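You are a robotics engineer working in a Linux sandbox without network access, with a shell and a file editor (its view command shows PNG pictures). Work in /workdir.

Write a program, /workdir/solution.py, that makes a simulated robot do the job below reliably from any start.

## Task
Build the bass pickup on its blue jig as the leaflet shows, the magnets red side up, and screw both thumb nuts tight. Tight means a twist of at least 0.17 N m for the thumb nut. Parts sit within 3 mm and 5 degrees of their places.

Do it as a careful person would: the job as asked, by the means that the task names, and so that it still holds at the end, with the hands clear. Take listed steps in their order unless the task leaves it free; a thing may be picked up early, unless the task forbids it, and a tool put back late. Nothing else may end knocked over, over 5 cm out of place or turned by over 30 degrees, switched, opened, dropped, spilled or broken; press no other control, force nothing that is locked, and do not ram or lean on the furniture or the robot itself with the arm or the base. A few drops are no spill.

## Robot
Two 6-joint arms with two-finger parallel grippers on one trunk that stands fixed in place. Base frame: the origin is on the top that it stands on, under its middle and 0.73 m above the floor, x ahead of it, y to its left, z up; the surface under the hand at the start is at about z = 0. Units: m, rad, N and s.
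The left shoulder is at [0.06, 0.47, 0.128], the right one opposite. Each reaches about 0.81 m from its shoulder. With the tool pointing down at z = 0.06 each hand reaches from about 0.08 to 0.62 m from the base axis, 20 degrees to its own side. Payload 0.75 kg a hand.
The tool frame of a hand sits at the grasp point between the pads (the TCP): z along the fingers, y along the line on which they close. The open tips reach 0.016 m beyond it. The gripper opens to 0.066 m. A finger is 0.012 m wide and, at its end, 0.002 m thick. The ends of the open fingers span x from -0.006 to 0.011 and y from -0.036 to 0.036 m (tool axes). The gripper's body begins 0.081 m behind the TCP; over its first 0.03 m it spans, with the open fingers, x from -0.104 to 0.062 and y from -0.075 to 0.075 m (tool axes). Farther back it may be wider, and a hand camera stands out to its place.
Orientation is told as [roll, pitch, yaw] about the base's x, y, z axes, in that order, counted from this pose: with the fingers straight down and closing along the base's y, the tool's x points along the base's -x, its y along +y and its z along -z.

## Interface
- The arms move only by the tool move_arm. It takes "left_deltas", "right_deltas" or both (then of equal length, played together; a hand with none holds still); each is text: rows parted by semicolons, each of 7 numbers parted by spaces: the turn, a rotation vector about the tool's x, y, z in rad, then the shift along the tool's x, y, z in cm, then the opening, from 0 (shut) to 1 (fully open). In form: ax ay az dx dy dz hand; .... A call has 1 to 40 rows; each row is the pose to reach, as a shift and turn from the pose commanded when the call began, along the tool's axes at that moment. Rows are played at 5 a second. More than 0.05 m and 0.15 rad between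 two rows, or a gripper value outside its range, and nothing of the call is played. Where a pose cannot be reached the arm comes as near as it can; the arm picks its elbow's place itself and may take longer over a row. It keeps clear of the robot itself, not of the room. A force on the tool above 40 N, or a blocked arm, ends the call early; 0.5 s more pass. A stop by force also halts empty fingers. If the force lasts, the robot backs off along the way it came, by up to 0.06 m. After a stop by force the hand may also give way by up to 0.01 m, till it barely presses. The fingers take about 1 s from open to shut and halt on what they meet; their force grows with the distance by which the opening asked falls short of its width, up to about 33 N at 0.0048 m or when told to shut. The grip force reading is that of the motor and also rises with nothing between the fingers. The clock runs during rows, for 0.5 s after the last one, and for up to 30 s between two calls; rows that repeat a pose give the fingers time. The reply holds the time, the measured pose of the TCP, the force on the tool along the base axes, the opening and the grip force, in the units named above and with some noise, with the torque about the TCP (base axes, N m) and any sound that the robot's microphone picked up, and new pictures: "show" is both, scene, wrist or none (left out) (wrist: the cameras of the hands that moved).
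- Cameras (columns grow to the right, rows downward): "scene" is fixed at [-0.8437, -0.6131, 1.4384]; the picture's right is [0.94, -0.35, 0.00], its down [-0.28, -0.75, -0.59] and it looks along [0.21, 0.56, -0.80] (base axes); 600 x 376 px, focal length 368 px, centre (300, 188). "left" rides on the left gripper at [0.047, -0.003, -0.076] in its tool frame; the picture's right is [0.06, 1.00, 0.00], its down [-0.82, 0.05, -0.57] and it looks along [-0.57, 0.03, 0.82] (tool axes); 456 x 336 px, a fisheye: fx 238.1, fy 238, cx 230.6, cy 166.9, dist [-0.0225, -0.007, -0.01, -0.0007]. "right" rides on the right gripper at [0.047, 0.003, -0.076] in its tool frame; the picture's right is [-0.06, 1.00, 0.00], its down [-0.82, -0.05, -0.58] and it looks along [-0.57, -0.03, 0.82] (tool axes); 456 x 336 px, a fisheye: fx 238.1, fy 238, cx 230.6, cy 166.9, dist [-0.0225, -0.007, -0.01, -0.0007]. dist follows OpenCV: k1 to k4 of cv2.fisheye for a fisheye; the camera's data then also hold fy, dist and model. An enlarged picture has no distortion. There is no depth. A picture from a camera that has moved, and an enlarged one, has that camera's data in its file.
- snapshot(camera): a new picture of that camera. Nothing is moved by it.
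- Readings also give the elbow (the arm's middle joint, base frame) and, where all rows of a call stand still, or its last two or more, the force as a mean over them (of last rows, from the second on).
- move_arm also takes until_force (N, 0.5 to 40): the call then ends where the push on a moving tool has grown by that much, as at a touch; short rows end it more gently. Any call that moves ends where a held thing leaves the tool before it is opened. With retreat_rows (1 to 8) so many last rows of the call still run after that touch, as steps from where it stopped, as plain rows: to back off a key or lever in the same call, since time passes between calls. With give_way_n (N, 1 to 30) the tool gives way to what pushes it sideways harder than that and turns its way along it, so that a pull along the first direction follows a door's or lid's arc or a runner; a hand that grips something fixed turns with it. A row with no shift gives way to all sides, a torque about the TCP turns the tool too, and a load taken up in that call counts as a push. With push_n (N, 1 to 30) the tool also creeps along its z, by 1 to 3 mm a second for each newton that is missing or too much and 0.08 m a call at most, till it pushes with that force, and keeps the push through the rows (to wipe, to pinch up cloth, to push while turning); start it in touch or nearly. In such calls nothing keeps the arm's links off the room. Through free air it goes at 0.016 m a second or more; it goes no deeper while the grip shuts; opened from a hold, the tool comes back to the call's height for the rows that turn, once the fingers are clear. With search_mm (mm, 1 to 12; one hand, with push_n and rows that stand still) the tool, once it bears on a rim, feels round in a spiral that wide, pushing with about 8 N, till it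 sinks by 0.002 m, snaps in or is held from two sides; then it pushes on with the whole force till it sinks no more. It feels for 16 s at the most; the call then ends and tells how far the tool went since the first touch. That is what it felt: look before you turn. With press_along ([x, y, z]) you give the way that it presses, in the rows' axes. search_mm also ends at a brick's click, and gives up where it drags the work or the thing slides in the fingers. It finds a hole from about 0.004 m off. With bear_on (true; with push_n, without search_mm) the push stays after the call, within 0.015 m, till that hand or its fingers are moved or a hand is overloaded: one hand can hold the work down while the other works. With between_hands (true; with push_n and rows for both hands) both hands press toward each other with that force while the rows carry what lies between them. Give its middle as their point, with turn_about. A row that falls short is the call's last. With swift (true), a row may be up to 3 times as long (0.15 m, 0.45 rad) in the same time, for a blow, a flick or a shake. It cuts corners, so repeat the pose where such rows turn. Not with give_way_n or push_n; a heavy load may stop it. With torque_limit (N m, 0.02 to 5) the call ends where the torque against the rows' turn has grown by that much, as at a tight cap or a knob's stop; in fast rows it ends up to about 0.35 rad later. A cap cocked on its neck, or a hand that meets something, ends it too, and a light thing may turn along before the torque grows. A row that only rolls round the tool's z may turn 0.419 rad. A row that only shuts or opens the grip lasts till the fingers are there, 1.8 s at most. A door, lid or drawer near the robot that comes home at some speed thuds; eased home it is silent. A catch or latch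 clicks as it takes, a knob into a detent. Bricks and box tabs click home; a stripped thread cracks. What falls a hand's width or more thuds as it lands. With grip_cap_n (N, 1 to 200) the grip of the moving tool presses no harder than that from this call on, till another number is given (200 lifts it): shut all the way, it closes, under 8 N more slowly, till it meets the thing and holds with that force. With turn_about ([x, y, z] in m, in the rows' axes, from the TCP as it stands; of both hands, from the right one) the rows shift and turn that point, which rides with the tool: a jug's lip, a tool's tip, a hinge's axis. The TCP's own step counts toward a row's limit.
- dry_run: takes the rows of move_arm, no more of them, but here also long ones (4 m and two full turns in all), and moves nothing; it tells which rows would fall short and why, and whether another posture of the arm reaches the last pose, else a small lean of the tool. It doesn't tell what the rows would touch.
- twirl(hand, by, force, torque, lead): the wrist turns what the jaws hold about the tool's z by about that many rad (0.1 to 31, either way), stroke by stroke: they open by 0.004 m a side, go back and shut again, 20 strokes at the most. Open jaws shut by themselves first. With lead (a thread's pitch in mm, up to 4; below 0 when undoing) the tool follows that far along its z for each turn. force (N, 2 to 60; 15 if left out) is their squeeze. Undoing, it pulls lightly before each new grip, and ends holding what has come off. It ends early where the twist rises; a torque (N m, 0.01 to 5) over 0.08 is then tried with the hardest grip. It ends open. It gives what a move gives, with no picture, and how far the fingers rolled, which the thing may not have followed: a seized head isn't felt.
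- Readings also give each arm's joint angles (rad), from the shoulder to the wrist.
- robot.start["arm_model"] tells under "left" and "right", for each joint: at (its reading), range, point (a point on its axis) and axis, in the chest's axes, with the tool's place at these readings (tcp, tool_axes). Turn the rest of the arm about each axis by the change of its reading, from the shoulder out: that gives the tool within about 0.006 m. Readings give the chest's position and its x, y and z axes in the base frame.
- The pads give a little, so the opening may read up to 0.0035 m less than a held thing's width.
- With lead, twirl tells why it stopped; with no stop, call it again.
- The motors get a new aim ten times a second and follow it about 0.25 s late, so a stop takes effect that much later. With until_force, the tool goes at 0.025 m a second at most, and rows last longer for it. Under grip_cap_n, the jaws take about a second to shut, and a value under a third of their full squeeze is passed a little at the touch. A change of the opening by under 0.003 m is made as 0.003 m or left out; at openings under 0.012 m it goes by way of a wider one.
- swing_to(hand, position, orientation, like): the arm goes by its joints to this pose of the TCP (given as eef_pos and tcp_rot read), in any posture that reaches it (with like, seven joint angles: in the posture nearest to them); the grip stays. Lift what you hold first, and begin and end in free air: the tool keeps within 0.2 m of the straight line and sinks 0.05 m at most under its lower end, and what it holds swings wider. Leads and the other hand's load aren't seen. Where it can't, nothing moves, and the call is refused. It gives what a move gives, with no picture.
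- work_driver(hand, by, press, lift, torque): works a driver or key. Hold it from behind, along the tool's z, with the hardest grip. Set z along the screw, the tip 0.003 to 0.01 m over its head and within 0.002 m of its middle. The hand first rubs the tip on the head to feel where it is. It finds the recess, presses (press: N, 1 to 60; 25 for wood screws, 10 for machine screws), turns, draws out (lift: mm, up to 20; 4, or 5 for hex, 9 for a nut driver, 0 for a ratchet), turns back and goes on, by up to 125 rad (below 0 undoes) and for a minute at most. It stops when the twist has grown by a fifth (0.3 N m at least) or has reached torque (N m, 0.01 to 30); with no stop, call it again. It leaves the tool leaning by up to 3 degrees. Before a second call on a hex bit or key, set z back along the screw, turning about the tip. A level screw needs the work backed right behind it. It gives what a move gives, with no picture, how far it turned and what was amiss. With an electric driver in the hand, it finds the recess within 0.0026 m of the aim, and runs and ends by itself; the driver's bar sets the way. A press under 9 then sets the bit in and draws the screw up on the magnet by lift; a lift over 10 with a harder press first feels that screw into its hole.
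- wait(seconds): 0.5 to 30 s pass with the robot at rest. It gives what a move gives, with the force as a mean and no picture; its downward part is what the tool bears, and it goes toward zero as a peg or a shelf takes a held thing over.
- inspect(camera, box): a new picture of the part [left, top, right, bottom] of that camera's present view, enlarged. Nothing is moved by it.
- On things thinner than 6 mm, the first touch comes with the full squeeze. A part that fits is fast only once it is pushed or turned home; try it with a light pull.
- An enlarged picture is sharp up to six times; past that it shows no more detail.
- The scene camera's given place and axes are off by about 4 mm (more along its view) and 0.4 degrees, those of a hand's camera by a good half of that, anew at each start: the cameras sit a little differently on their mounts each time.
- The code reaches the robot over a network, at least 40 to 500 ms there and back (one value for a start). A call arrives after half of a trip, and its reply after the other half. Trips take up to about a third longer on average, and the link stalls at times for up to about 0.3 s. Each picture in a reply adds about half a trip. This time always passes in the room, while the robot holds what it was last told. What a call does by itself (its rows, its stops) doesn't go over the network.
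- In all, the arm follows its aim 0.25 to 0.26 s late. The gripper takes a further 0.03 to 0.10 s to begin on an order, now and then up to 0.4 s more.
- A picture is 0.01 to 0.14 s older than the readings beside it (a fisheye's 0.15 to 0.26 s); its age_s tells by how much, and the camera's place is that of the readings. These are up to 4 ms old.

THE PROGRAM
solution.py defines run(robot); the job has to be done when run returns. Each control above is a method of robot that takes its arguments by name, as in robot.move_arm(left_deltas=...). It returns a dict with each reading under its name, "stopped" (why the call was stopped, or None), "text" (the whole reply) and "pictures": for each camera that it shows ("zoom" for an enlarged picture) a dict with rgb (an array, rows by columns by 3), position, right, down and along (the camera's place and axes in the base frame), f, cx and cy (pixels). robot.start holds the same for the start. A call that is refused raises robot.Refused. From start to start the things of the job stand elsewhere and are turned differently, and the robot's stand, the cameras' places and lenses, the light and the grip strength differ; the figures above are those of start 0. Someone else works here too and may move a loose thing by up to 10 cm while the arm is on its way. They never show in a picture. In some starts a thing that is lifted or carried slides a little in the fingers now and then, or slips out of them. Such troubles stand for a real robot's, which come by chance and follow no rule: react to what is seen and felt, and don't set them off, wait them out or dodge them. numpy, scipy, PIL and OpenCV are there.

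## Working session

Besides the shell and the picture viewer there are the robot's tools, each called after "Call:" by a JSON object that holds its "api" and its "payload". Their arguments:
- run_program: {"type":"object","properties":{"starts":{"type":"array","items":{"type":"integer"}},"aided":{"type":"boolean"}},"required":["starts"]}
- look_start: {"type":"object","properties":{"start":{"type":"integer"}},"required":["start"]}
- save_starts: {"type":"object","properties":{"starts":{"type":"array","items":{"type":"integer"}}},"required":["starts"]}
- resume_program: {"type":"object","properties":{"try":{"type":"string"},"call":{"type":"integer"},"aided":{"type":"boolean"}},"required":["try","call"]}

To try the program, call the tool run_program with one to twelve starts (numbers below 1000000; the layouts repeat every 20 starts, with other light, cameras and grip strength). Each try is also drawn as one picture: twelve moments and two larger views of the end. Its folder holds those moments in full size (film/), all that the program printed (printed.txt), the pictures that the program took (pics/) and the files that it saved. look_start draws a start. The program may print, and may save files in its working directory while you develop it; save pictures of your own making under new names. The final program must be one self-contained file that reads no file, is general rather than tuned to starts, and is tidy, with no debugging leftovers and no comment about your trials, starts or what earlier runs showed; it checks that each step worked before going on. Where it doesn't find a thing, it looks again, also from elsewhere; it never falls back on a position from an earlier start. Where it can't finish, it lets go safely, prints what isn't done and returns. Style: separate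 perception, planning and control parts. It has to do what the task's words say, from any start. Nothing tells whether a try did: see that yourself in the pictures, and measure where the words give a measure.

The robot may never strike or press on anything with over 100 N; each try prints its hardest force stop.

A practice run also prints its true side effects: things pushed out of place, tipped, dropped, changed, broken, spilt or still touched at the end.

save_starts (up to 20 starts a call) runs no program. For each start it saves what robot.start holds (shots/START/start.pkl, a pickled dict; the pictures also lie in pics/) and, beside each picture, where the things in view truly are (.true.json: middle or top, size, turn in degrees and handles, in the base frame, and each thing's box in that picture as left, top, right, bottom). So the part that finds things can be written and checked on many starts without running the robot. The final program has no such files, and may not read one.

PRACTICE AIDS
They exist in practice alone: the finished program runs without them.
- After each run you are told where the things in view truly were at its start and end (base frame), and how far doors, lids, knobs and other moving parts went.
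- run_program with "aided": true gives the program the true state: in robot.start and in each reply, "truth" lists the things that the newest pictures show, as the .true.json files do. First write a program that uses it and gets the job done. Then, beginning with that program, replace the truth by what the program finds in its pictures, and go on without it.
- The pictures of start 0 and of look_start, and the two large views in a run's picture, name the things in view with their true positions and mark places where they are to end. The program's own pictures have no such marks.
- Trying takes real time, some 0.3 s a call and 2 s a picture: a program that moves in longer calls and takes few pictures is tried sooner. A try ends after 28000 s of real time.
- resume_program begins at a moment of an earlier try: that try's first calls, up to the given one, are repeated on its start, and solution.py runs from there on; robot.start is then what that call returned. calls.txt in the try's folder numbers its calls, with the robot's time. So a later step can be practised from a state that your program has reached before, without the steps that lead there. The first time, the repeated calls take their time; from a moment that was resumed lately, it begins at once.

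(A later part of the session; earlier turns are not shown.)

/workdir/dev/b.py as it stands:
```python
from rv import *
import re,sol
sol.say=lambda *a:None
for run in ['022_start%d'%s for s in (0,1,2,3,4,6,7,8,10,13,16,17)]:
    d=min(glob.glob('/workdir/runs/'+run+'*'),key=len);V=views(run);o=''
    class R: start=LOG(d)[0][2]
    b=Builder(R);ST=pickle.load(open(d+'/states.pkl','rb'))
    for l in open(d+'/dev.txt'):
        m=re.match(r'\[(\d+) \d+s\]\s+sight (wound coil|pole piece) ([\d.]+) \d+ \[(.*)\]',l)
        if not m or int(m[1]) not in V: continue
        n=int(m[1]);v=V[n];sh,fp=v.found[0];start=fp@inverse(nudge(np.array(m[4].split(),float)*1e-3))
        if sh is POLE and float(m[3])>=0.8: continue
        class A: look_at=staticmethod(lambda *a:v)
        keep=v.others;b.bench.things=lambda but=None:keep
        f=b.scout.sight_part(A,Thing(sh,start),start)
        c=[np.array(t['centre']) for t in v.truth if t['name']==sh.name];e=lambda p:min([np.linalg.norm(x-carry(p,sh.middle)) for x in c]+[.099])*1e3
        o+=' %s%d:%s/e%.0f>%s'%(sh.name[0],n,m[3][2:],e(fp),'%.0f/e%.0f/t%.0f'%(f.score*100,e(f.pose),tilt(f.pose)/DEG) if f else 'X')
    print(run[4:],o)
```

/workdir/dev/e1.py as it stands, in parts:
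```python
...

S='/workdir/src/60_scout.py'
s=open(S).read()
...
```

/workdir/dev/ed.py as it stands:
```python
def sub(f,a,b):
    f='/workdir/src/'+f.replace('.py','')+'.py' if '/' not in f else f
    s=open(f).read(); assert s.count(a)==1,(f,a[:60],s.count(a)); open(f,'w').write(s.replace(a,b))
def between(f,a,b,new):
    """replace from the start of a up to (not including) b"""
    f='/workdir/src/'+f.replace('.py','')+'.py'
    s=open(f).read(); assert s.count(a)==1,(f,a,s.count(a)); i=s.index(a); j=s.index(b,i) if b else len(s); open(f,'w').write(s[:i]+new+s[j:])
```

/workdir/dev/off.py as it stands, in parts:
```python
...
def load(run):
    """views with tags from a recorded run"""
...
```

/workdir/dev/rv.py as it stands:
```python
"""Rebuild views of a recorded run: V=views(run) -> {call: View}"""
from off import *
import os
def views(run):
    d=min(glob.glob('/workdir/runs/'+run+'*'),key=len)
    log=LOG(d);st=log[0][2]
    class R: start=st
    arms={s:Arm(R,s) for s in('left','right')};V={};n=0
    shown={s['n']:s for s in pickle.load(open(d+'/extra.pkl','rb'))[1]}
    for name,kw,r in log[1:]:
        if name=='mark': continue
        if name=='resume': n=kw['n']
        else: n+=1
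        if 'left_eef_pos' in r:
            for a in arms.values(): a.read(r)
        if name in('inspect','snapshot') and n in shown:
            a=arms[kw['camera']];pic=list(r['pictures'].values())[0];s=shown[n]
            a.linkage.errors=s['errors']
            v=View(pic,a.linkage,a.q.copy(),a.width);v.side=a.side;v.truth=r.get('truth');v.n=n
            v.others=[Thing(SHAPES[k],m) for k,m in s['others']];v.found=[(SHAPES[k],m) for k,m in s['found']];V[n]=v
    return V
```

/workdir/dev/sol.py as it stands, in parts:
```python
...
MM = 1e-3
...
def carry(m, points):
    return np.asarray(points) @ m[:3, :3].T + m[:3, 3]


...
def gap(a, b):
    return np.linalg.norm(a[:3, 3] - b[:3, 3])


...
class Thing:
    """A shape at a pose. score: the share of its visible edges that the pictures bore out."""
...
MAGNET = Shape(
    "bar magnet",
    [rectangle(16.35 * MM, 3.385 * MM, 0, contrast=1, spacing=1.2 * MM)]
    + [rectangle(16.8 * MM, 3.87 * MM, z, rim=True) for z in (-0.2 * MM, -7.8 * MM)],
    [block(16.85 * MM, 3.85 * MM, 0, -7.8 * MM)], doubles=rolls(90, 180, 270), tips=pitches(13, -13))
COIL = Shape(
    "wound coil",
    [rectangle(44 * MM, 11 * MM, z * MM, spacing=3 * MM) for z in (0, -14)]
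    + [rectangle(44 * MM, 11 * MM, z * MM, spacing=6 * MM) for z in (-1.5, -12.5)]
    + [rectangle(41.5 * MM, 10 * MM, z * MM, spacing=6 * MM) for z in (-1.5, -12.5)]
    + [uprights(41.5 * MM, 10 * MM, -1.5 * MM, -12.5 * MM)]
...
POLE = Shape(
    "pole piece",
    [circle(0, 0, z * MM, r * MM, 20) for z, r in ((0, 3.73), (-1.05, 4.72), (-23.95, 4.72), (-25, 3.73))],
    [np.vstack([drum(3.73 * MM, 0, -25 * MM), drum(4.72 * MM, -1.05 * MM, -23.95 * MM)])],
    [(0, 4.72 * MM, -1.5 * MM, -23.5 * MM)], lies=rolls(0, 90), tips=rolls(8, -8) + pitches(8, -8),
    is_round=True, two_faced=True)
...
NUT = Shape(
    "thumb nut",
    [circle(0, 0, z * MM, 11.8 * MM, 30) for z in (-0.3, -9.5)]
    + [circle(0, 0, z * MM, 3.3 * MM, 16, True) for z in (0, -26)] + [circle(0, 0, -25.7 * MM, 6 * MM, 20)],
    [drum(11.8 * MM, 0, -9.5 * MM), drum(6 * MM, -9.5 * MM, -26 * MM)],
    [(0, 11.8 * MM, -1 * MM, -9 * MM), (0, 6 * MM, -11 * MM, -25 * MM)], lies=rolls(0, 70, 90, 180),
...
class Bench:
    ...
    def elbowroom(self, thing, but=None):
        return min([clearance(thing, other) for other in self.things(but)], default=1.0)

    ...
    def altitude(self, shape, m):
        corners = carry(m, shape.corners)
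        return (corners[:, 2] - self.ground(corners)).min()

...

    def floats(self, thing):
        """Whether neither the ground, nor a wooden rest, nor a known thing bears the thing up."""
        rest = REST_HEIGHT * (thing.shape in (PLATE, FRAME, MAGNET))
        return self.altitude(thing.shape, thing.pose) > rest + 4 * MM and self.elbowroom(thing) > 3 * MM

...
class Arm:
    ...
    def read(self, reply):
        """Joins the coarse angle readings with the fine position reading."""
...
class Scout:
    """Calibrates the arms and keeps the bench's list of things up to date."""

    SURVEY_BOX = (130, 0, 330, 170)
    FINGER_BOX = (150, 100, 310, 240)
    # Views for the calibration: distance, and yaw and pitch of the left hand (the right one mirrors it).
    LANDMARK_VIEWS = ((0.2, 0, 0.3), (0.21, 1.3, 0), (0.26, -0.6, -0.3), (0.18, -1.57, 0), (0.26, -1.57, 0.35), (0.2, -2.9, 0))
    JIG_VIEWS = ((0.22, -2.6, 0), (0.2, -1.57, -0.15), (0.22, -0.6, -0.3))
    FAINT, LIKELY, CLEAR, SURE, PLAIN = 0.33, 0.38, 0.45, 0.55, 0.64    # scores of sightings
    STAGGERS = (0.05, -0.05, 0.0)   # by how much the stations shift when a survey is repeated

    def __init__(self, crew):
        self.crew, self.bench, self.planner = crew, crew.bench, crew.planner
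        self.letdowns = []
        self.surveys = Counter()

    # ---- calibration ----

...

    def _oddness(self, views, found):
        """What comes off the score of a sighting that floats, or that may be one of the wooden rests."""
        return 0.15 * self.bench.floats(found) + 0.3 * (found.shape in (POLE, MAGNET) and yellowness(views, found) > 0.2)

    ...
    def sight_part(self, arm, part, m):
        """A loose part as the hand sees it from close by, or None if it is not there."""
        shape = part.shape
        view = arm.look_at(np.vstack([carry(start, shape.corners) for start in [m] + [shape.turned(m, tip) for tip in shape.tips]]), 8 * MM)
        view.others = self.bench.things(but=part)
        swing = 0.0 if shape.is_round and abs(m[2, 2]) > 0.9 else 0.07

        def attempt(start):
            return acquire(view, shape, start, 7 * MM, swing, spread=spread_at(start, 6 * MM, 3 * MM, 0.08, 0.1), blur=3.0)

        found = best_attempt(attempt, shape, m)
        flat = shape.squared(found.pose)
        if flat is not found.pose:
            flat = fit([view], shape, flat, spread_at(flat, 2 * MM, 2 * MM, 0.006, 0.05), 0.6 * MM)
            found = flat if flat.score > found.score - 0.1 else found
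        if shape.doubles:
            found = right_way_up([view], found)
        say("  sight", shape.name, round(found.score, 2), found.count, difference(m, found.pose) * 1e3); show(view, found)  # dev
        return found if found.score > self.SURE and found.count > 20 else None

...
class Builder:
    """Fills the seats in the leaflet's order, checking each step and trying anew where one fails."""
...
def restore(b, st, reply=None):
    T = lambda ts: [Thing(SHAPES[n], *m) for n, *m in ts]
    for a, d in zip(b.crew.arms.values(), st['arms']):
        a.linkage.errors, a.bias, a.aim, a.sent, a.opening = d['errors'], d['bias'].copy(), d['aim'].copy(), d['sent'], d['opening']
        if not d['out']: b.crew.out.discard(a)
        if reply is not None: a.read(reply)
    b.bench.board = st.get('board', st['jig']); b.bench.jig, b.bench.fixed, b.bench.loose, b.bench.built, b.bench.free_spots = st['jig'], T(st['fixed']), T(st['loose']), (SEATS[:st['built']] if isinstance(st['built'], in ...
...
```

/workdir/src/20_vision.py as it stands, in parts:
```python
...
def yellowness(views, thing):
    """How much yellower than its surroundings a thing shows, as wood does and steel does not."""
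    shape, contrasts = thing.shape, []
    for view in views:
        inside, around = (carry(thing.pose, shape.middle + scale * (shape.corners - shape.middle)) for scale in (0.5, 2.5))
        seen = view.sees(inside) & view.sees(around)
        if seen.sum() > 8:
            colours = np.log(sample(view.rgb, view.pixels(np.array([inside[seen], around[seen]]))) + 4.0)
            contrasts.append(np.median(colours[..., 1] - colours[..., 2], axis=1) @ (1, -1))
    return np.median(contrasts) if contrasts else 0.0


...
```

```bash
cd /workdir/dev; cat > e.py <<'EOF'
from ed import *
sub('60_scout','''        return found if found.score > self.SURE and found.count > 20 else None''','''        needed = self.SURE + self._oddness([view], found, part) + 0.18 * (shape is COIL)     # a coil also fits one hole off
        return found if found.score > needed and found.count > 20 and gap(found.pose, m) < 30 * MM else None''')
sub('60_scout','def _oddness(self, views, found):','def _oddness(self, views, found, listed_as=None):')
sub('60_scout','return 0.15 * self.bench.floats(found) + 0.3 * (found.shape in (POLE, MAGNET) and yellowness(views, found) > 0.2)',
 'wooden = found.shape in (POLE, MAGNET) and yellowness(views, found) > 0.2\n        return 0.3 * wooden + 0.15 * self.bench.floats(found, listed_as)')
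sub('40_plan','def floats(self, thing):','def floats(self, thing, but=None):')
sub('40_plan','and self.elbowroom(thing) > 3 * MM','and self.elbowroom(thing, but) > 3 * MM')
sub('60_scout','gap(found.pose, m) < 30 * MM','np.linalg.norm(found.middle - carry(m, shape.middle)) < 30 * MM')
s=open('b.py').read().replace("b=Builder(R);ST=pickle.load(open(d+'/states.pkl','rb'))","b=Builder(R);ST=pickle.load(open(d+'/states.pkl','rb'));restore(b,ST[min(ST)])").replace("(wound coil|pole piece)","(\\w+ ?\\w*?)").replace("if sh is POLE and float(m[3])>=0.8: continue","").replace("        o+=' %s%d","        y=yellowness([v],f or Thing(sh,fp));Y.setdefault((sh.name,e(fp)<.012e3),[]).append(round(y,2));A_.setdefault(sh.name,[]).append(round(b.bench.altitude(sh,fp)*1e3,1))\n        if f is None or f.score<.75 or abs(f.score-float(m[3]))>.05: o+=' %s%d").replace("for run in","Y={};A_={}\nfor run in")
s+="for k,v in Y.items(): print(k,sorted(v)[:3],sorted(v)[-5:])\nfor k,v in A_.items(): print(k,sorted(v)[:4],sorted(v)[-6:])\n"
open('b.py','w').write(s)
EOF
python3 e.py; cd ..; python3 build.py; cd dev; python3 b.py | cut -c1-330 | sed 's/np.float[0-9]*//g'
```

```text
start0  b140:87/e6>93/e6/t2 b160:80/e5>92/e5/t1 b193:66/e6>97/e7/t14 w252:70/e6>88/e7/t21 p425:72/e7>72/e7/t0 p448:74/e9>74/e9/t0 p492:72/e9>72/e9/t0 t547:68/e7>68/e7/t0 t568:73/e94>72/e94/t0 t666:64/e7>65/e7/t0
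start1 
start2  w260:08/e93>X p367:74/e5>72/e5/t0 p397:73/e4>73/e4/t0 t529:71/e4>71/e4/t0 t635:70/e5>71/e5/t0
start3  w233:49/e27>82/e9/t10 w236:39/e28>91/e9/t10 w332:64/e29>84/e10/t171 w334:65/e29>93/e10/t9 w400:22/e36>X
start4  w177:60/e20>89/e1/t14 w225:47/e38>X w228:28/e33>X w343:44/e8>92/e1/t20
start6  w190:50/e3>94/e3/t5 w214:65/e3>91/e3/t4 p261:74/e3>75/e3/t0 p372:73/e5>73/e5/t0 p397:25/e99>X p446:40/e99>X p459:33/e99>X p472:51/e99>X p474:26/e99>X
start7  w258:66/e2>91/e2/t4 w284:10/e68>X t567:63/e99>64/e99/t0 t585:67/e3>67/e3/t0 t696:64/e99>65/e99/t0
start8  b182:87/e6>95/e6/t0 w228:64/e18>89/e3/t10
start10  b169:90/e7>85/e7/t0 t466:64/e4>65/e4/t0 t573:61/e2>61/e2/t0
start13  b141:86/e5>92/e5/t1 p343:71/e8>71/e8/t0 p397:74/e8>74/e8/t0 p416:71/e6>71/e6/t0 p442:39/e99>X p482:18/e43>X p530:41/e99>X
start16 
start17  b154:80/e3>87/e3/t1 p257:74/e5>74/e5/t0 p372:30/e99>X p398:29/e99>X p403:24/e68>X p450:52/e99>X p452:45/e99>X
('baseplate', np.True_) [0.0, 0.0, 0.0] [0.0, 0.0, 0.0, 0.0, 0.0]
('spacer frame', np.True_) [0.0, 0.0, 0.0] [0.0, 0.0, 0.0, 0.0, 0.0]
('bar magnet', np.True_) [0.0, 0.0, 0.0] [0.0, 0.0, 0.0, 0.0, 0.0]
('wound coil', np.True_) [(-0.05), (-0.03), 0.0] [(0.44), (0.51), (0.71), (0.87), (0.94)]
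('pole piece', np.True_) [(-0.02), (-0.01), (-0.01)] [(0.04), (0.04), (0.05), (0.09), (0.09)]
('pickup cover', np.True_) [0.0, 0.0, 0.0] [0.0, 0.0, 0.0, 0.0]
('thumb nut', np.True_) [(0.68), (0.92), (0.92)] [(0.92), (0.99), (1.01), (1.14), (1.15)]
('thumb nut', np.False_) [(0.56), (0.86), (1.08)] [(0.56), (0.86), (1.08)]
('bar magnet', False) [0.0] [0.0]
('wound coil', np.False_) [(-0.02), 0.0, 0.0] [0.0, 0.0, 0.0, (0.04), (0.42)]
('pole piece', False) [(0.01), (0.01), (0.04)] [(0.38), (0.38), (0.39), (0.4), (0.4)]
baseplate [(7.1), (7.6), (7.7), (7.7)] [(8.0), (8.1), (8.1), (8.2), (8.2), (8.9)]
spacer frame [(-1.0), (-0.8), (7.1), (7.3)] [(7.6), (7.7), (7.8), (7.8), (7.9), (8.1)]
bar magnet [(-1.8), (5.3), (5.6), (5.7)] [(8.3), (8.5), (8.6), (9.2), (33.3), (36.0)]
wound coil [(-4.0), (-2.7), (-2.6), (-2.5)] [(3.4), (3.5), (4.1), (58.7), (60.3), (68.5)]
pole piece [(-10.0), (-9.4), (-3.2), (-2.9)] [(2.8), (6.1), (6.5), (9.0), (10.3), (17.3)]
pickup cover [(-1.3), (-1.2), (-0.8), (0.7)] [(-1.3), (-1.2), (-0.8), (0.7)]
thumb nut [(-0.9), (-0.6), (-0.5), (-0.5)] [(-0.3), (-0.3), (-0.1), (0.1), (0.1), (0.3)]
```

```bash
cd /workdir/dev; cat > e.py <<'EOF'
from ed import *
sub('60_scout','''        needed = self.SURE + self._oddness([view], found, part) + 0.18 * (shape is COIL)     # a coil also fits one hole off
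''','''        needed = self.NEEDED.get(shape, self.SURE) + self._oddness([view], found, part)
''')
sub('60_scout','''    STAGGERS = (''','''    NEEDED = {COIL: 0.73, NUT: 0.48}    # from close by: a coil also fits one hole off, and a nut's rim is knurled
    STAGGERS = (''')
sub('20_vision','scale * (shape.corners - shape.middle)) for scale','scale * (shape.skin - shape.middle)) for scale')
EOF
python3 e.py; cd ..; python3 build.py; cd dev; python3 b.py | tail -18 | grep -E "magnet|pole" | sed 's/np.float[0-9]*//g'; timeout 200 python3 cs.py 022_start1 022_start3; cd ..; cp -r src /tmp/src_0030; python3 build.py limit=4800 tries=14
```

```text
('bar magnet', np.True_) [(-0.03), 0.0, (0.05)] [(0.13), (0.13), (0.14), (0.15), (0.16)]
('pole piece', np.True_) [(-0.02), (-0.01), (-0.01)] [(0.04), (0.04), (0.04), (0.09), (0.09)]
('bar magnet', False) [(0.38)] [(0.38)]
('pole piece', False) [(0.0), (0.01), (0.03)] [(0.38), (0.38), (0.38), (0.39), (0.39)]
bar magnet [(-1.8), (5.3), (5.6), (5.7)] [(8.3), (8.5), (8.6), (9.2), (33.3), (36.0)]
pole piece [(-10.0), (-9.4), (-3.2), (-2.9)] [(2.8), (6.1), (6.5), (9.0), (10.3), (17.3)]
start1 42s pi61 pi59 pi58 pi57 pi55 pi54 pi46 coils [2, 1] MISSED []
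start3 44s co64 pi63 pi62 pi58 pi55 pi54 pi52 pi48 coils [1, 1] MISSED []
```

```bash
cd /workdir; sed -i 's/yellowness(views, found) > 0.2$/yellowness(views, found) > 0.25/' src/60_scout.py; grep -n "yellowness" src/60_scout.py; python3 build.py limit=4800 tries=14
```

```text
172:        wooden = found.shape in (POLE, MAGNET) and yellowness(views, found) > 0.25
```

Call:
{"api": "run_program", "payload": {"starts": [21,23,24,28,26,36,33,37,29,38,31,32], "aided": true}}

```text
start 21: the program ran to its end; ended at 966 s after 479 calls; force stops 0; side effects: none; picture: runs/023_start21/film.png
truly, at the start (base frame, m): baseplate middle [0.23, 0.24, 0.021], turned -90.0 degrees; spacer frame middle [0.315, 0.24, 0.024], turned -90.0 degrees; bar magnet middle [0.388, 0.275, 0.023], turned -90.0 degrees; bar magnet middle [0.388, 0.205, 0.023], turned -90.0 degrees; wound coil middle [0.172, -0.109, 0.017], turned 161.0 degrees; wound coil middle [0.274, -0.17, 0.025], turned -90.0 degrees; pole piece middle [0.384, 0.105, 0.025], turned -54.0 degrees; pole piece middle [0.16, -0.163, 0.013], turned -49.0 degrees; pole piece middle [0.275, -0.247, 0.025], turned 171.0 degrees; pole piece middle [0.157, -0.238, 0.005], turned 88.0 degrees; pole piece middle [0.398, -0.28, 0.025], turned -69.0 degrees; pole piece middle [0.422, 0.108, 0.025], turned 178.0 degrees; pole piece middle [0.305, -0.165, 0.025], turned -85.0 degrees; pickup cover middle [0.443, -0.017, 0.02], turned 75.0 degrees; thumb nut middle [0.136, -0.02, 0.013], turned -67.0 degrees; thumb nut middle [0.119, 0.046, 0.013], turned 41.0 degrees
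truly, at the end (base frame, m): baseplate middle [0.32, 0.035, 0.041], turned -90.0 degrees; spacer frame middle [0.32, 0.035, 0.047], turned -90.0 degrees; bar magnet middle [0.319, 0.016, 0.046], turned -90.0 degrees; bar magnet middle [0.32, 0.054, 0.046], turned 90.0 degrees; wound coil middle [0.172, -0.109, 0.017], turned 161.0 degrees; wound coil middle [0.274, -0.17, 0.025], turned -90.0 degrees; pole piece middle [0.384, 0.105, 0.025], turned -54.0 degrees; pole piece middle [0.16, -0.163, 0.013], turned -49.0 degrees; pole piece middle [0.275, -0.247, 0.025], turned 171.0 degrees; pole piece middle [0.157, -0.238, 0.005], turned 88.0 degrees; pole piece middle [0.398, -0.28, 0.025], turned -69.0 degrees; pole piece middle [0.422, 0.108, 0.025], turned 178.0 degrees; pole piece middle [0.467, -0.307, 0.025], turned 66.0 degrees; pole piece middle [0.305, -0.165, 0.025], turned -85.0 degrees; pickup cover middle [0.443, -0.017, 0.02], turned 75.0 degrees; thumb nut middle [0.136, -0.02, 0.013], turned -67.0 degrees
Not finished: the bar magnet did not go in

start 23: the program ran to its end; ended at 1466 s after 787 calls; force stops 0; side effects: none; picture: runs/023_start23/film.png
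truly, at the start (base frame, m): baseplate middle [0.23, 0.19, 0.021], turned -90.0 degrees; spacer frame middle [0.315, 0.19, 0.024], turned -90.0 degrees; bar magnet middle [0.388, 0.225, 0.023], turned -90.0 degrees; bar magnet middle [0.388, 0.155, 0.023], turned -90.0 degrees; wound coil middle [0.162, -0.222, 0.016], turned -174.0 degrees; wound coil middle [0.287, -0.23, 0.022], turned 89.0 degrees; pole piece middle [0.487, 0.069, 0.025], turned 140.0 degrees; pole piece middle [0.203, -0.156, 0.025], turned 83.0 degrees; pole piece middle [0.14, -0.271, 0.013], turned 122.0 degrees; pole piece middle [0.342, -0.377, 0.025], turned -118.0 degrees; pole piece middle [0.46, -0.325, 0.025], turned 172.0 degrees; pole piece middle [0.273, -0.126, 0.025], turned 58.0 degrees; pole piece middle [0.455, -0.183, 0.025], turned -70.0 degrees; pole piece middle [0.479, -0.274, 0.025], turned -53.0 degrees; pickup cover middle [0.428, -0.015, 0.02], turned -90.0 degrees; thumb nut middle [0.143, 0.106, 0.013], turned 7.0 degrees
truly, at the end (base frame, m): baseplate middle [0.32, -0.014, 0.041], turned 90.0 degrees; spacer frame middle [0.32, -0.014, 0.046], turned -90.0 degrees; bar magnet middle [0.32, -0.034, 0.046], turned 90.0 degrees; bar magnet middle [0.32, 0.005, 0.046], turned 90.0 degrees; wound coil middle [0.332, -0.015, 0.056], turned 90.0 degrees; wound coil middle [0.309, -0.015, 0.056], turned -90.0 degrees; pole piece middle [0.309, -0.043, 0.055], turned 37.0 degrees; pole piece middle [0.309, 0.014, 0.055], turned -11.0 degrees; pole piece middle [0.332, 0.013, 0.055], turned -82.0 degrees; pole piece middle [0.309, -0.005, 0.055], turned 34.0 degrees; pole piece middle [0.309, -0.024, 0.055], turned 113.0 degrees; pole piece middle [0.332, -0.006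, 0.055], turned 48.0 degrees; pole piece middle [0.332, -0.025, 0.055], turned -152.0 degrees; pole piece middle [0.332, -0.044, 0.055], turned -160.0 degrees; pickup cover middle [0.32, -0.016, 0.059], turned -90.0 degrees; thumb nut middle [0.32, 0.045, 0.066], turned -81.0 degrees

start 24: the program ran to its end; ended at 1226 s after 545 calls; force stops 0; side effects: none; picture: runs/023_start24/film.png
truly, at the start (base frame, m): baseplate middle [0.23, 0.24, 0.021], turned -90.0 degrees; spacer frame middle [0.315, 0.24, 0.024], turned -90.0 degrees; bar magnet middle [0.388, 0.275, 0.023], turned -90.0 degrees; bar magnet middle [0.388, 0.205, 0.023], turned -90.0 degrees; wound coil middle [0.169, -0.118, 0.017], turned -31.0 degrees; wound coil middle [0.304, -0.091, 0.022], turned 25.0 degrees; pole piece middle [0.183, -0.178, 0.025], turned 173.0 degrees; pole piece middle [0.48, -0.079, 0.025], turned -21.0 degrees; pole piece middle [0.207, -0.27, 0.025], turned 167.0 degrees; pole piece middle [0.262, -0.253, 0.025], turned 4.0 degrees; pole piece middle [0.476, -0.276, 0.025], turned -10.0 degrees; pole piece middle [0.43, -0.076, 0.025], turned 50.0 degrees; pole piece middle [0.235, -0.152, 0.025], turned -21.0 degrees; pickup cover middle [0.428, 0.035, 0.02], turned -90.0 degrees; thumb nut middle [0.245, -0.008, 0.025], turned -168.0 degrees; thumb nut middle [0.143, 0.002, 0.013], turned -21.0 degrees
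truly, at the end (base frame, m): baseplate middle [0.276, 0.19, 0.021], turned -86.0 degrees; spacer frame middle [0.326, 0.24, 0.024], turned -88.0 degrees; bar magnet middle [0.388, 0.275, 0.023], turned -90.0 degrees; bar magnet middle [0.388, 0.205, 0.023], turned -90.0 degrees; wound coil middle [0.169, -0.118, 0.017], turned -31.0 degrees; wound coil middle [0.304, -0.091, 0.022], turned 25.0 degrees; pole piece middle [0.183, -0.178, 0.025], turned 173.0 degrees; pole piece middle [0.207, -0.27, 0.025], turned 167.0 degrees; pole piece middle [0.262, -0.253, 0.025], turned 4.0 degrees; pole piece middle [0.476, -0.276, 0.025], turned -10.0 degrees; pole piece middle [0.235, -0.152, 0.025], turned -21.0 degrees; pickup cover middle [0.428, 0.035, 0.02], turned -90.0 degrees; thumb nut middle [0.245, -0.008, 0.025], turned -168.0 degrees; thumb nut middle [0.143, 0.002, 0.013], turned -21.0 degrees; teal t-shirt middle [0.29, -0.456, 0.035], its own corners (two of the hem, then the upper outer ends) [[0.285, -0.537, 0.002], [0.267, -0.461, 0.001], [0.388, -0.44, 0.001], [0.217, -0.517, 0.003]], the middle of its top edge [0.343, -0.364, 0.002], 17% lying open; yellow plug middle [0.284, -0.646, 0.006], turned -15.0 degrees
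Not finished: the baseplate did not go in

start 28: the program ran to its end; ended at 2203 s after 899 calls; force stops 0; side effects: pickup magnet1 is still touched; picture: runs/023_start28/film.png
truly, at the start (base frame, m): baseplate middle [0.23, 0.24, 0.021], turned -90.0 degrees; spacer frame middle [0.315, 0.24, 0.024], turned -90.0 degrees; bar magnet middle [0.388, 0.275, 0.023], turned -90.0 degrees; bar magnet middle [0.388, 0.205, 0.023], turned -90.0 degrees; wound coil middle [0.178, -0.117, 0.018], turned -65.0 degrees; wound coil middle [0.431, -0.178, 0.021], turned -81.0 degrees; pole piece middle [0.377, -0.315, 0.025], turned -148.0 degrees; pole piece middle [0.437, -0.252, 0.025], turned -139.0 degrees; pole piece middle [0.263, -0.216, 0.025], turned 77.0 degrees; pole piece middle [0.319, -0.205, 0.025], turned -32.0 degrees; pole piece middle [0.279, -0.102, 0.025], turned -125.0 degrees; pole piece middle [0.416, 0.144, 0.025], turned 62.0 degrees; pole piece middle [0.463, -0.303, 0.025], turned 90.0 degrees; pole piece middle [0.43, -0.28, 0.025], turned -178.0 degrees; pickup cover middle [0.433, -0.039, 0.02], turned -94.0 degrees; thumb nut middle [0.238, 0.113, 0.025], turned 88.0 degrees
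truly, at the end (base frame, m): baseplate middle [0.321, 0.035, 0.041], turned -90.0 degrees; spacer frame middle [0.321, 0.034, 0.047], turned -90.0 degrees; bar magnet middle [0.321, 0.053, 0.046], turned 90.0 degrees; bar magnet middle [0.32, 0.054, 0.054], turned 92.0 degrees; wound coil middle [0.178, -0.117, 0.018], turned -65.0 degrees; wound coil middle [0.431, -0.178, 0.021], turned -81.0 degrees; pole piece middle [0.377, -0.315, 0.025], turned -148.0 degrees; pole piece middle [0.437, -0.252, 0.025], turned -139.0 degrees; pole piece middle [0.263, -0.216, 0.025], turned 77.0 degrees; pole piece middle [0.319, -0.205, 0.025], turned -32.0 degrees; pole piece middle [0.279, -0.102, 0.025], turned -125.0 degrees; pole piece middle [0.416, 0.144, 0.025], turned 62.0 degrees; pole piece middle [0.463, -0.303, 0.025], turned 90.0 degrees; pole piece middle [0.43, -0.28, 0.025], turned -178.0 degrees; pickup cover middle [0.433, -0.039, 0.02], turned -94.0 degrees; thumb nut middle [0.238, 0.113, 0.025], turned 88.0 degrees
           ~~~~^^^^^
  File "solution.py", line 2316, in _dog
    if _time.time() - _T0 > LIMIT: _bark()
                                   ~~~~~^^
  File "solution.py", line 2311, in _bark
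    def _bark(*a): raise Halt('WATCHDOG')
                   ^^^^^^^^^^^^^^^^^^^^^^
<run_path>.Halt: WATCHDOG

start 26: the program ran to its end; ended at 2175 s after 999 calls; force stops 0; side effects: none; picture: runs/023_start26/film.png
truly, at the start (base frame, m): baseplate middle [0.23, 0.24, 0.021], turned -90.0 degrees; spacer frame middle [0.315, 0.24, 0.024], turned -90.0 degrees; bar magnet middle [0.388, 0.275, 0.023], turned -90.0 degrees; bar magnet middle [0.388, 0.205, 0.023], turned -90.0 degrees; wound coil middle [0.181, -0.132, 0.018], turned -171.0 degrees; wound coil middle [0.266, -0.126, 0.024], turned -94.0 degrees; pole piece middle [0.442, -0.149, 0.025], turned -78.0 degrees; pole piece middle [0.269, -0.291, 0.025], turned 133.0 degrees; pole piece middle [0.348, -0.296, 0.025], turned -165.0 degrees; pole piece middle [0.484, -0.177, 0.025], turned -75.0 degrees; pole piece middle [0.435, -0.272, 0.025], turned 134.0 degrees; pole piece middle [0.474, -0.273, 0.025], turned 135.0 degrees; pole piece middle [0.307, -0.086, 0.025], turned -51.0 degrees; pickup cover middle [0.435, 0.015, 0.02], turned 102.0 degrees; thumb nut middle [0.156, 0.104, 0.01], turned 94.0 degrees; thumb nut middle [0.241, 0.029, 0.025], turned 6.0 degrees
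truly, at the end (base frame, m): baseplate middle [0.321, 0.035, 0.041], turned -90.0 degrees; spacer frame middle [0.321, 0.034, 0.047], turned -90.0 degrees; bar magnet middle [0.322, 0.053, 0.054], turned -90.0 degrees; bar magnet middle [0.321, 0.054, 0.046], turned 90.0 degrees; wound coil middle [0.181, -0.132, 0.018], turned -171.0 degrees; wound coil middle [0.261, -0.126, 0.023], turned -92.0 degrees; pole piece middle [0.442, -0.149, 0.025], turned -78.0 degrees; pole piece middle [0.269, -0.291, 0.025], turned 133.0 degrees; pole piece middle [0.348, -0.296, 0.025], turned -165.0 degrees; pole piece middle [0.435, -0.272, 0.025], turned 134.0 degrees; pole piece middle [0.474, -0.273, 0.025], turned 135.0 degrees; pole piece middle [0.307, -0.086, 0.025], turned -51.0 degrees; pickup cover middle [0.435, 0.015, 0.02], turned 102.0 degrees; thumb nut middle [0.156, 0.104, 0.01], turned 94.0 degrees; thumb nut middle [0.241, 0.029, 0.025], turned 6.0 degrees; teal t-shirt middle [0.29, -0.456, 0.035], its own corners (two of the hem, then the upper outer ends) [[0.285, -0.537, 0.002], [0.267, -0.461, 0.001], [0.388, -0.44, 0.001], [0.217, -0.517, 0.003]], the middle of its top edge [0.343, -0.364, 0.002], 17% lying open
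Not finished: the bar magnet did not go in

start 36: the program ran to its end; ended at 1459 s after 826 calls; force stops 0; side effects: none; picture: runs/023_start36/film.png
truly, at the start (base frame, m): baseplate middle [0.23, 0.24, 0.021], turned -90.0 degrees; spacer frame middle [0.315, 0.24, 0.024], turned -90.0 degrees; bar magnet middle [0.388, 0.275, 0.023], turned -90.0 degrees; bar magnet middle [0.388, 0.205, 0.023], turned -90.0 degrees; wound coil middle [0.288, -0.181, 0.024], turned -77.0 degrees; wound coil middle [0.141, -0.136, 0.009], turned -99.0 degrees; pole piece middle [0.44, 0.171, 0.025], turned 12.0 degrees; pole piece middle [0.436, -0.086, 0.025], turned -78.0 degrees; pole piece middle [0.238, -0.249, 0.025], turned 131.0 degrees; pole piece middle [0.278, -0.272, 0.025], turned 113.0 degrees; pole piece middle [0.382, 0.141, 0.025], turned -151.0 degrees; pole piece middle [0.467, 0.134, 0.025], turned 11.0 degrees; pole piece middle [0.36, -0.313, 0.025], turned -47.0 degrees; pole piece middle [0.404, -0.277, 0.025], turned -126.0 degrees; pickup cover middle [0.443, 0.022, 0.02], turned 77.0 degrees; thumb nut middle [0.156, 0.126, 0.013], turned -61.0 degrees
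truly, at the end (base frame, m): baseplate middle [0.32, 0.035, 0.041], turned -90.0 degrees; spacer frame middle [0.32, 0.036, 0.046], turned -90.0 degrees; bar magnet middle [0.32, 0.055, 0.046], turned 90.0 degrees; bar magnet middle [0.32, 0.016, 0.046], turned -90.0 degrees; wound coil middle [0.309, 0.035, 0.056], turned 90.0 degrees; wound coil middle [0.332, 0.035, 0.056], turned 90.0 degrees; pole piece middle [0.332, 0.006, 0.055], turned 146.0 degrees; pole piece middle [0.332, 0.063, 0.055], turned -11.0 degrees; pole piece middle [0.309, 0.064, 0.055], turned -56.0 degrees; pole piece middle [0.309, 0.045, 0.055], turned -146.0 degrees; pole piece middle [0.308, 0.007, 0.055], turned 56.0 degrees; pole piece middle [0.332, 0.044, 0.055], turned -11.0 degrees; pole piece middle [0.332, 0.025, 0.055], turned -101.0 degrees; pickup cover middle [0.321, 0.034, 0.059], turned -90.0 degrees; thumb nut middle [0.32, 0.095, 0.066], turned -78.0 degrees; thumb nut middle [0.32, -0.025, 0.066], turned -91.0 degrees

start 33: the program ran to its end; ended at 1521 s after 812 calls; force stops 0; side effects: none; picture: runs/023_start33/film.png
truly, at the start (base frame, m): baseplate middle [0.23, 0.24, 0.021], turned -90.0 degrees; spacer frame middle [0.315, 0.24, 0.024], turned -90.0 degrees; bar magnet middle [0.388, 0.275, 0.023], turned -90.0 degrees; bar magnet middle [0.388, 0.205, 0.023], turned -90.0 degrees; wound coil middle [0.15, 0.164, 0.011], turned 100.0 degrees; wound coil middle [0.274, -0.17, 0.025], turned -90.0 degrees; pole piece middle [0.417, -0.228, 0.025], turned 7.0 degrees; pole piece middle [0.422, -0.179, 0.025], turned 35.0 degrees; pole piece middle [0.299, -0.267, 0.025], turned 127.0 degrees; pole piece middle [0.223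, -0.216, 0.025], turned 140.0 degrees; pole piece middle [0.485, -0.027, 0.025], turned -76.0 degrees; pole piece middle [0.407, -0.3, 0.025], turned -35.0 degrees; pole piece middle [0.484, -0.148, 0.025], turned 165.0 degrees; pole piece middle [0.463, -0.261, 0.025], turned -23.0 degrees; pickup cover middle [0.408, 0.038, 0.02], turned -90.0 degrees; thumb nut middle [0.171, 0.072, 0.025], turned -20.0 degrees
truly, at the end (base frame, m): baseplate middle [0.32, 0.036, 0.041], turned -90.0 degrees; spacer frame middle [0.32, 0.036, 0.046], turned -90.0 degrees; bar magnet middle [0.32, 0.055, 0.046], turned 90.0 degrees; bar magnet middle [0.32, 0.016, 0.046], turned 90.0 degrees; wound coil middle [0.331, 0.035, 0.056], turned -90.0 degrees; wound coil middle [0.308, 0.035, 0.056], turned 90.0 degrees; pole piece middle [0.308, 0.045, 0.055], turned -169.0 degrees; pole piece middle [0.332, 0.026, 0.055], turned 101.0 degrees; pole piece middle [0.308, 0.064, 0.055], turned 169.0 degrees; pole piece middle [0.332, 0.064, 0.055], turned -164.0 degrees; pole piece middle [0.332, 0.045, 0.055], turned 34.0 degrees; pole piece middle [0.308, 0.007, 0.055], turned -146.0 degrees; pole piece middle [0.308, 0.026, 0.055], turned 84.0 degrees; pickup cover middle [0.32, 0.034, 0.059], turned 90.0 degrees; thumb nut middle [0.32, 0.095, 0.066], turned 62.0 degrees; thumb nut middle [0.32, -0.025, 0.066], turned -176.0 degrees

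start 37: the program ran to its end; ended at 1893 s after 955 calls; force stops 0; side effects: pickup nut1 is still touched; picture: runs/023_start37/film.png
truly, at the start (base frame, m): baseplate middle [0.23, 0.24, 0.021], turned -90.0 degrees; spacer frame middle [0.315, 0.24, 0.024], turned -90.0 degrees; bar magnet middle [0.388, 0.275, 0.023], turned -90.0 degrees; bar magnet middle [0.388, 0.205, 0.023], turned -90.0 degrees; wound coil middle [0.253, -0.179, 0.021], turned -90.0 degrees; wound coil middle [0.458, -0.315, 0.021], turned -7.0 degrees; pole piece middle [0.294, -0.171, 0.025], turned -65.0 degrees; pole piece middle [0.432, -0.096, 0.025], turned -101.0 degrees; pole piece middle [0.249, -0.247, 0.025], turned -150.0 degrees; pole piece middle [0.202, -0.237, 0.025], turned -15.0 degrees; pole piece middle [0.447, -0.172, 0.025], turned -37.0 degrees; pole piece middle [0.428, -0.251, 0.025], turned -38.0 degrees; pole piece middle [0.434, -0.058, 0.025], turned -63.0 degrees; pole piece middle [0.267, -0.073, 0.025], turned 53.0 degrees; pickup cover middle [0.463, 0.082, 0.02], turned 85.0 degrees; thumb nut middle [0.122, 0.09, 0.013], turned 170.0 degrees
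truly, at the end (base frame, m): baseplate middle [0.32, 0.035, 0.041], turned -90.0 degrees; spacer frame middle [0.32, 0.036, 0.046], turned -90.0 degrees; bar magnet middle [0.32, 0.016, 0.046], turned -90.0 degrees; bar magnet middle [0.32, 0.055, 0.046], turned 90.0 degrees; wound coil middle [0.332, 0.035, 0.056], turned 90.0 degrees; wound coil middle [0.309, 0.035, 0.056], turned 90.0 degrees; pole piece middle [0.308, 0.044, 0.055], turned 79.0 degrees; pole piece middle [0.308, 0.025, 0.055], turned 141.0 degrees; pole piece middle [0.309, 0.063, 0.055], turned -101.0 degrees; pole piece middle [0.332, 0.063, 0.055], turned 56.0 degrees; pole piece middle [0.308, 0.006, 0.055], turned -124.0 degrees; pole piece middle [0.332, 0.025, 0.055], turned 56.0 degrees; pole piece middle [0.332, 0.044, 0.055], turned 112.0 degrees; pickup cover middle [0.32, 0.034, 0.059], turned 90.0 degrees; thumb nut middle [0.32, -0.025, 0.066], turned -145.0 degrees; thumb nut middle [0.32, 0.095, 0.066], turned -118.0 degrees
           ~~~~^^^^^
  File "solution.py", line 2316, in _dog
    if _time.time() - _T0 > LIMIT: _bark()
                                   ~~~~~^^
  File "solution.py", line 2311, in _bark
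    def _bark(*a): raise Halt('WATCHDOG')
                   ^^^^^^^^^^^^^^^^^^^^^^
<run_path>.Halt: WATCHDOG

start 29: the program ran to its end; ended at 2541 s after 1139 calls; force stops 0; side effects: none; picture: runs/023_start29/film.png
truly, at the start (base frame, m): baseplate middle [0.23, 0.24, 0.021], turned -90.0 degrees; spacer frame middle [0.315, 0.24, 0.024], turned -90.0 degrees; bar magnet middle [0.388, 0.275, 0.023], turned -90.0 degrees; bar magnet middle [0.388, 0.205, 0.023], turned -90.0 degrees; wound coil middle [0.184, -0.155, 0.02], turned -4.0 degrees; wound coil middle [0.274, -0.17, 0.025], turned -90.0 degrees; pole piece middle [0.441, -0.141, 0.025], turned -51.0 degrees; pole piece middle [0.405, -0.305, 0.025], turned 158.0 degrees; pole piece middle [0.233, -0.196, 0.025], turned -158.0 degrees; pole piece middle [0.33, -0.289, 0.025], turned -115.0 degrees; pole piece middle [0.302, -0.08, 0.025], turned -13.0 degrees; pole piece middle [0.482, 0.144, 0.025], turned 139.0 degrees; pole piece middle [0.49, -0.159, 0.025], turned -179.0 degrees; pole piece middle [0.444, 0.091, 0.025], turned -169.0 degrees; pickup cover middle [0.446, -0.014, 0.02], turned -77.0 degrees; thumb nut middle [0.248, -0.037, 0.025], turned -4.0 degrees
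truly, at the end (base frame, m): baseplate middle [0.321, 0.035, 0.041], turned -90.0 degrees; spacer frame middle [0.32, 0.035, 0.047], turned 90.0 degrees; bar magnet middle [0.32, 0.054, 0.046], turned 90.0 degrees; bar magnet middle [0.32, 0.015, 0.046], turned 90.0 degrees; wound coil middle [0.332, 0.036, 0.056], turned -90.0 degrees; wound coil middle [0.309, 0.035, 0.056], turned -90.0 degrees; pole piece middle [0.332, 0.026, 0.055], turned 4.0 degrees; pole piece middle [0.332, 0.045, 0.055], turned -79.0 degrees; pole piece middle [0.332, 0.064, 0.055], turned -93.0 degrees; pole piece middle [0.332, 0.007, 0.055], turned -74.0 degrees; pole piece middle [0.309, 0.063, 0.055], turned -73.0 degrees; pole piece middle [0.482, 0.144, 0.025], turned 139.0 degrees; pole piece middle [0.309, 0.044, 0.055], turned -124.0 degrees; pickup cover middle [0.446, -0.014, 0.02], turned -77.0 degrees; thumb nut middle [0.248, -0.037, 0.025], turned -4.0 degrees; thumb nut middle [0.175, 0.033, 0.025], turned -114.0 degrees
Not finished: the pole piece did not go in

start 38: the program ran to its end; ended at 1472 s after 841 calls; force stops 0; side effects: none; picture: runs/023_start38/film.png
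truly, at the start (base frame, m): baseplate middle [0.23, 0.24, 0.021], turned -90.0 degrees; spacer frame middle [0.315, 0.24, 0.024], turned -90.0 degrees; bar magnet middle [0.388, 0.275, 0.023], turned -90.0 degrees; bar magnet middle [0.388, 0.205, 0.023], turned -90.0 degrees; wound coil middle [0.184, -0.139, 0.019], turned -60.0 degrees; wound coil middle [0.274, -0.17, 0.025], turned -90.0 degrees; pole piece middle [0.353, -0.322, 0.025], turned -154.0 degrees; pole piece middle [0.273, 0.151, 0.025], turned 93.0 degrees; pole piece middle [0.149, -0.227, 0.013], turned -95.0 degrees; pole piece middle [0.262, -0.267, 0.025], turned 124.0 degrees; pole piece middle [0.391, -0.274, 0.025], turned -70.0 degrees; pole piece middle [0.41, -0.309, 0.025], turned -131.0 degrees; pole piece middle [0.434, -0.076, 0.025], turned 51.0 degrees; pickup cover middle [0.454, 0.215, 0.02], turned 84.0 degrees; thumb nut middle [0.182, 0.027, 0.025], turned 9.0 degrees; thumb nut middle [0.225, 0.038, 0.025], turned -111.0 degrees
truly, at the end (base frame, m): baseplate middle [0.32, 0.036, 0.041], turned -90.0 degrees; spacer frame middle [0.32, 0.036, 0.046], turned -90.0 degrees; bar magnet middle [0.32, 0.016, 0.046], turned -90.0 degrees; bar magnet middle [0.32, 0.055, 0.046], turned 90.0 degrees; wound coil middle [0.332, 0.035, 0.056], turned 90.0 degrees; wound coil middle [0.309, 0.035, 0.056], turned -90.0 degrees; pole piece middle [0.309, 0.044, 0.055], turned -146.0 degrees; pole piece middle [0.332, 0.044, 0.055], turned -28.0 degrees; pole piece middle [0.332, 0.025, 0.055], turned 109.0 degrees; pole piece middle [0.309, 0.025, 0.055], turned 124.0 degrees; pole piece middle [0.309, 0.006, 0.055], turned -56.0 degrees; pole piece middle [0.332, 0.006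, 0.055], turned -84.0 degrees; pickup cover middle [0.32, 0.034, 0.059], turned 90.0 degrees; thumb nut middle [0.32, 0.095, 0.066], turned -46.0 degrees; thumb nut middle [0.32, -0.025, 0.066], turned -78.0 degrees; teal t-shirt middle [0.29, -0.456, 0.035], its own corners (two of the hem, then the upper outer ends) [[0.285, -0.537, 0.002], [0.267, -0.461, 0.001], [0.388, -0.44, 0.001], [0.217, -0.517, 0.003]], the middle of its top edge [0.343, -0.364, 0.002], 17% lying open

start 31: the program ran to its end; ended at 1768 s after 893 calls; force stops 0; side effects: none; picture: runs/023_start31/film.png
truly, at the start (base frame, m): baseplate middle [0.23, 0.24, 0.021], turned -90.0 degrees; spacer frame middle [0.315, 0.24, 0.024], turned -90.0 degrees; bar magnet middle [0.388, 0.275, 0.023], turned -90.0 degrees; bar magnet middle [0.388, 0.205, 0.023], turned -90.0 degrees; wound coil middle [0.416, -0.306, 0.021], turned -160.0 degrees; wound coil middle [0.497, -0.223, 0.021], turned 153.0 degrees; pole piece middle [0.442, -0.125, 0.025], turned -57.0 degrees; pole piece middle [0.477, 0.108, 0.025], turned 141.0 degrees; pole piece middle [0.143, -0.207, 0.013], turned 152.0 degrees; pole piece middle [0.217, -0.28, 0.025], turned 64.0 degrees; pole piece middle [0.433, 0.221, 0.025], turned 66.0 degrees; pole piece middle [0.178, -0.157, 0.025], turned 122.0 degrees; pole piece middle [0.185, -0.132, 0.025], turned -89.0 degrees; pole piece middle [0.385, -0.056, 0.025], turned 38.0 degrees; pickup cover middle [0.455, -0.033, 0.02], turned 91.0 degrees; thumb nut middle [0.151, 0.036, 0.013], turned 142.0 degrees
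truly, at the end (base frame, m): baseplate middle [0.32, 0.036, 0.041], turned -90.0 degrees; spacer frame middle [0.32, 0.036, 0.046], turned -90.0 degrees; bar magnet middle [0.32, 0.016, 0.046], turned -90.0 degrees; wound coil middle [0.332, 0.035, 0.056], turned 90.0 degrees; wound coil middle [0.308, 0.035, 0.056], turned 90.0 degrees; pole piece middle [0.308, 0.007, 0.055], turned 11.0 degrees; pole piece middle [0.332, 0.064, 0.055], turned -34.0 degrees; pole piece middle [0.308, 0.045, 0.055], turned 168.0 degrees; pole piece middle [0.308, 0.026, 0.055], turned -12.0 degrees; pole piece middle [0.308, 0.064, 0.055], turned -12.0 degrees; pole piece middle [0.332, 0.045, 0.055], turned 179.0 degrees; pole piece middle [0.332, 0.026, 0.055], turned -79.0 degrees; pickup cover middle [0.32, 0.034, 0.059], turned 90.0 degrees; thumb nut middle [0.32, -0.025, 0.066], turned -63.0 degrees; thumb nut middle [0.32, 0.095, 0.066], turned 4.0 degrees; teal t-shirt middle [0.29, -0.456, 0.035], its own corners (two of the hem, then the upper outer ends) [[0.285, -0.537, 0.002], [0.267, -0.461, 0.001], [0.388, -0.44, 0.001], [0.217, -0.517, 0.003]], the middle of its top edge [0.343, -0.364, 0.002], 17% lying open

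start 32: the program ran to its end; ended at 1705 s after 889 calls; force stops 0; side effects: none; picture: runs/023_start32/film.png
truly, at the start (base frame, m): baseplate middle [0.23, 0.29, 0.021], turned -90.0 degrees; spacer frame middle [0.315, 0.29, 0.024], turned -90.0 degrees; bar magnet middle [0.388, 0.325, 0.023], turned -90.0 degrees; bar magnet middle [0.388, 0.255, 0.023], turned -90.0 degrees; wound coil middle [0.218, -0.12, 0.025], turned -90.0 degrees; wound coil middle [0.274, -0.12, 0.025], turned -90.0 degrees; pole piece middle [0.455, 0.16, 0.025], turned 138.0 degrees; pole piece middle [0.48, -0.037, 0.025], turned 128.0 degrees; pole piece middle [0.271, -0.211, 0.025], turned -121.0 degrees; pole piece middle [0.179, -0.201, 0.025], turned 141.0 degrees; pole piece middle [0.415, -0.218, 0.025], turned 98.0 degrees; pole piece middle [0.484, 0.08, 0.025], turned -89.0 degrees; pole piece middle [0.419, 0.005, 0.025], turned -64.0 degrees; pole piece middle [0.462, 0.02, 0.025], turned 96.0 degrees; pickup cover middle [0.474, -0.216, 0.02], turned -81.0 degrees; thumb nut middle [0.153, -0.014, 0.013], turned 12.0 degrees
truly, at the end (base frame, m): baseplate middle [0.32, 0.085, 0.041], turned -90.0 degrees; spacer frame middle [0.32, 0.086, 0.046], turned 90.0 degrees; bar magnet middle [0.32, 0.066, 0.046], turned 90.0 degrees; bar magnet middle [0.32, 0.105, 0.046], turned 90.0 degrees; wound coil middle [0.332, 0.085, 0.056], turned -90.0 degrees; wound coil middle [0.308, 0.085, 0.056], turned 90.0 degrees; pole piece middle [0.309, 0.057, 0.055], turned 34.0 degrees; pole piece middle [0.308, 0.114, 0.055], turned 124.0 degrees; pole piece middle [0.331, 0.114, 0.055], turned 24.0 degrees; pole piece middle [0.331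, 0.095, 0.055], turned -101.0 degrees; pole piece middle [0.308, 0.095, 0.055], turned -83.0 degrees; pickup cover middle [0.32, 0.084, 0.059], turned 90.0 degrees; thumb nut middle [0.32, 0.145, 0.066], turned -108.0 degrees; thumb nut middle [0.32, 0.025, 0.066], turned -62.0 degrees; teal t-shirt middle [0.29, -0.406, 0.035], its own corners (two of the hem, then the upper outer ends) [[0.285, -0.487, 0.002], [0.267, -0.411, 0.001], [0.388, -0.39, 0.001], [0.217, -0.467, 0.003]], the middle of its top edge [0.343, -0.314, 0.002], 17% lying open; yellow plug middle [0.284, -0.596, 0.006], turned -15.0 degrees
```

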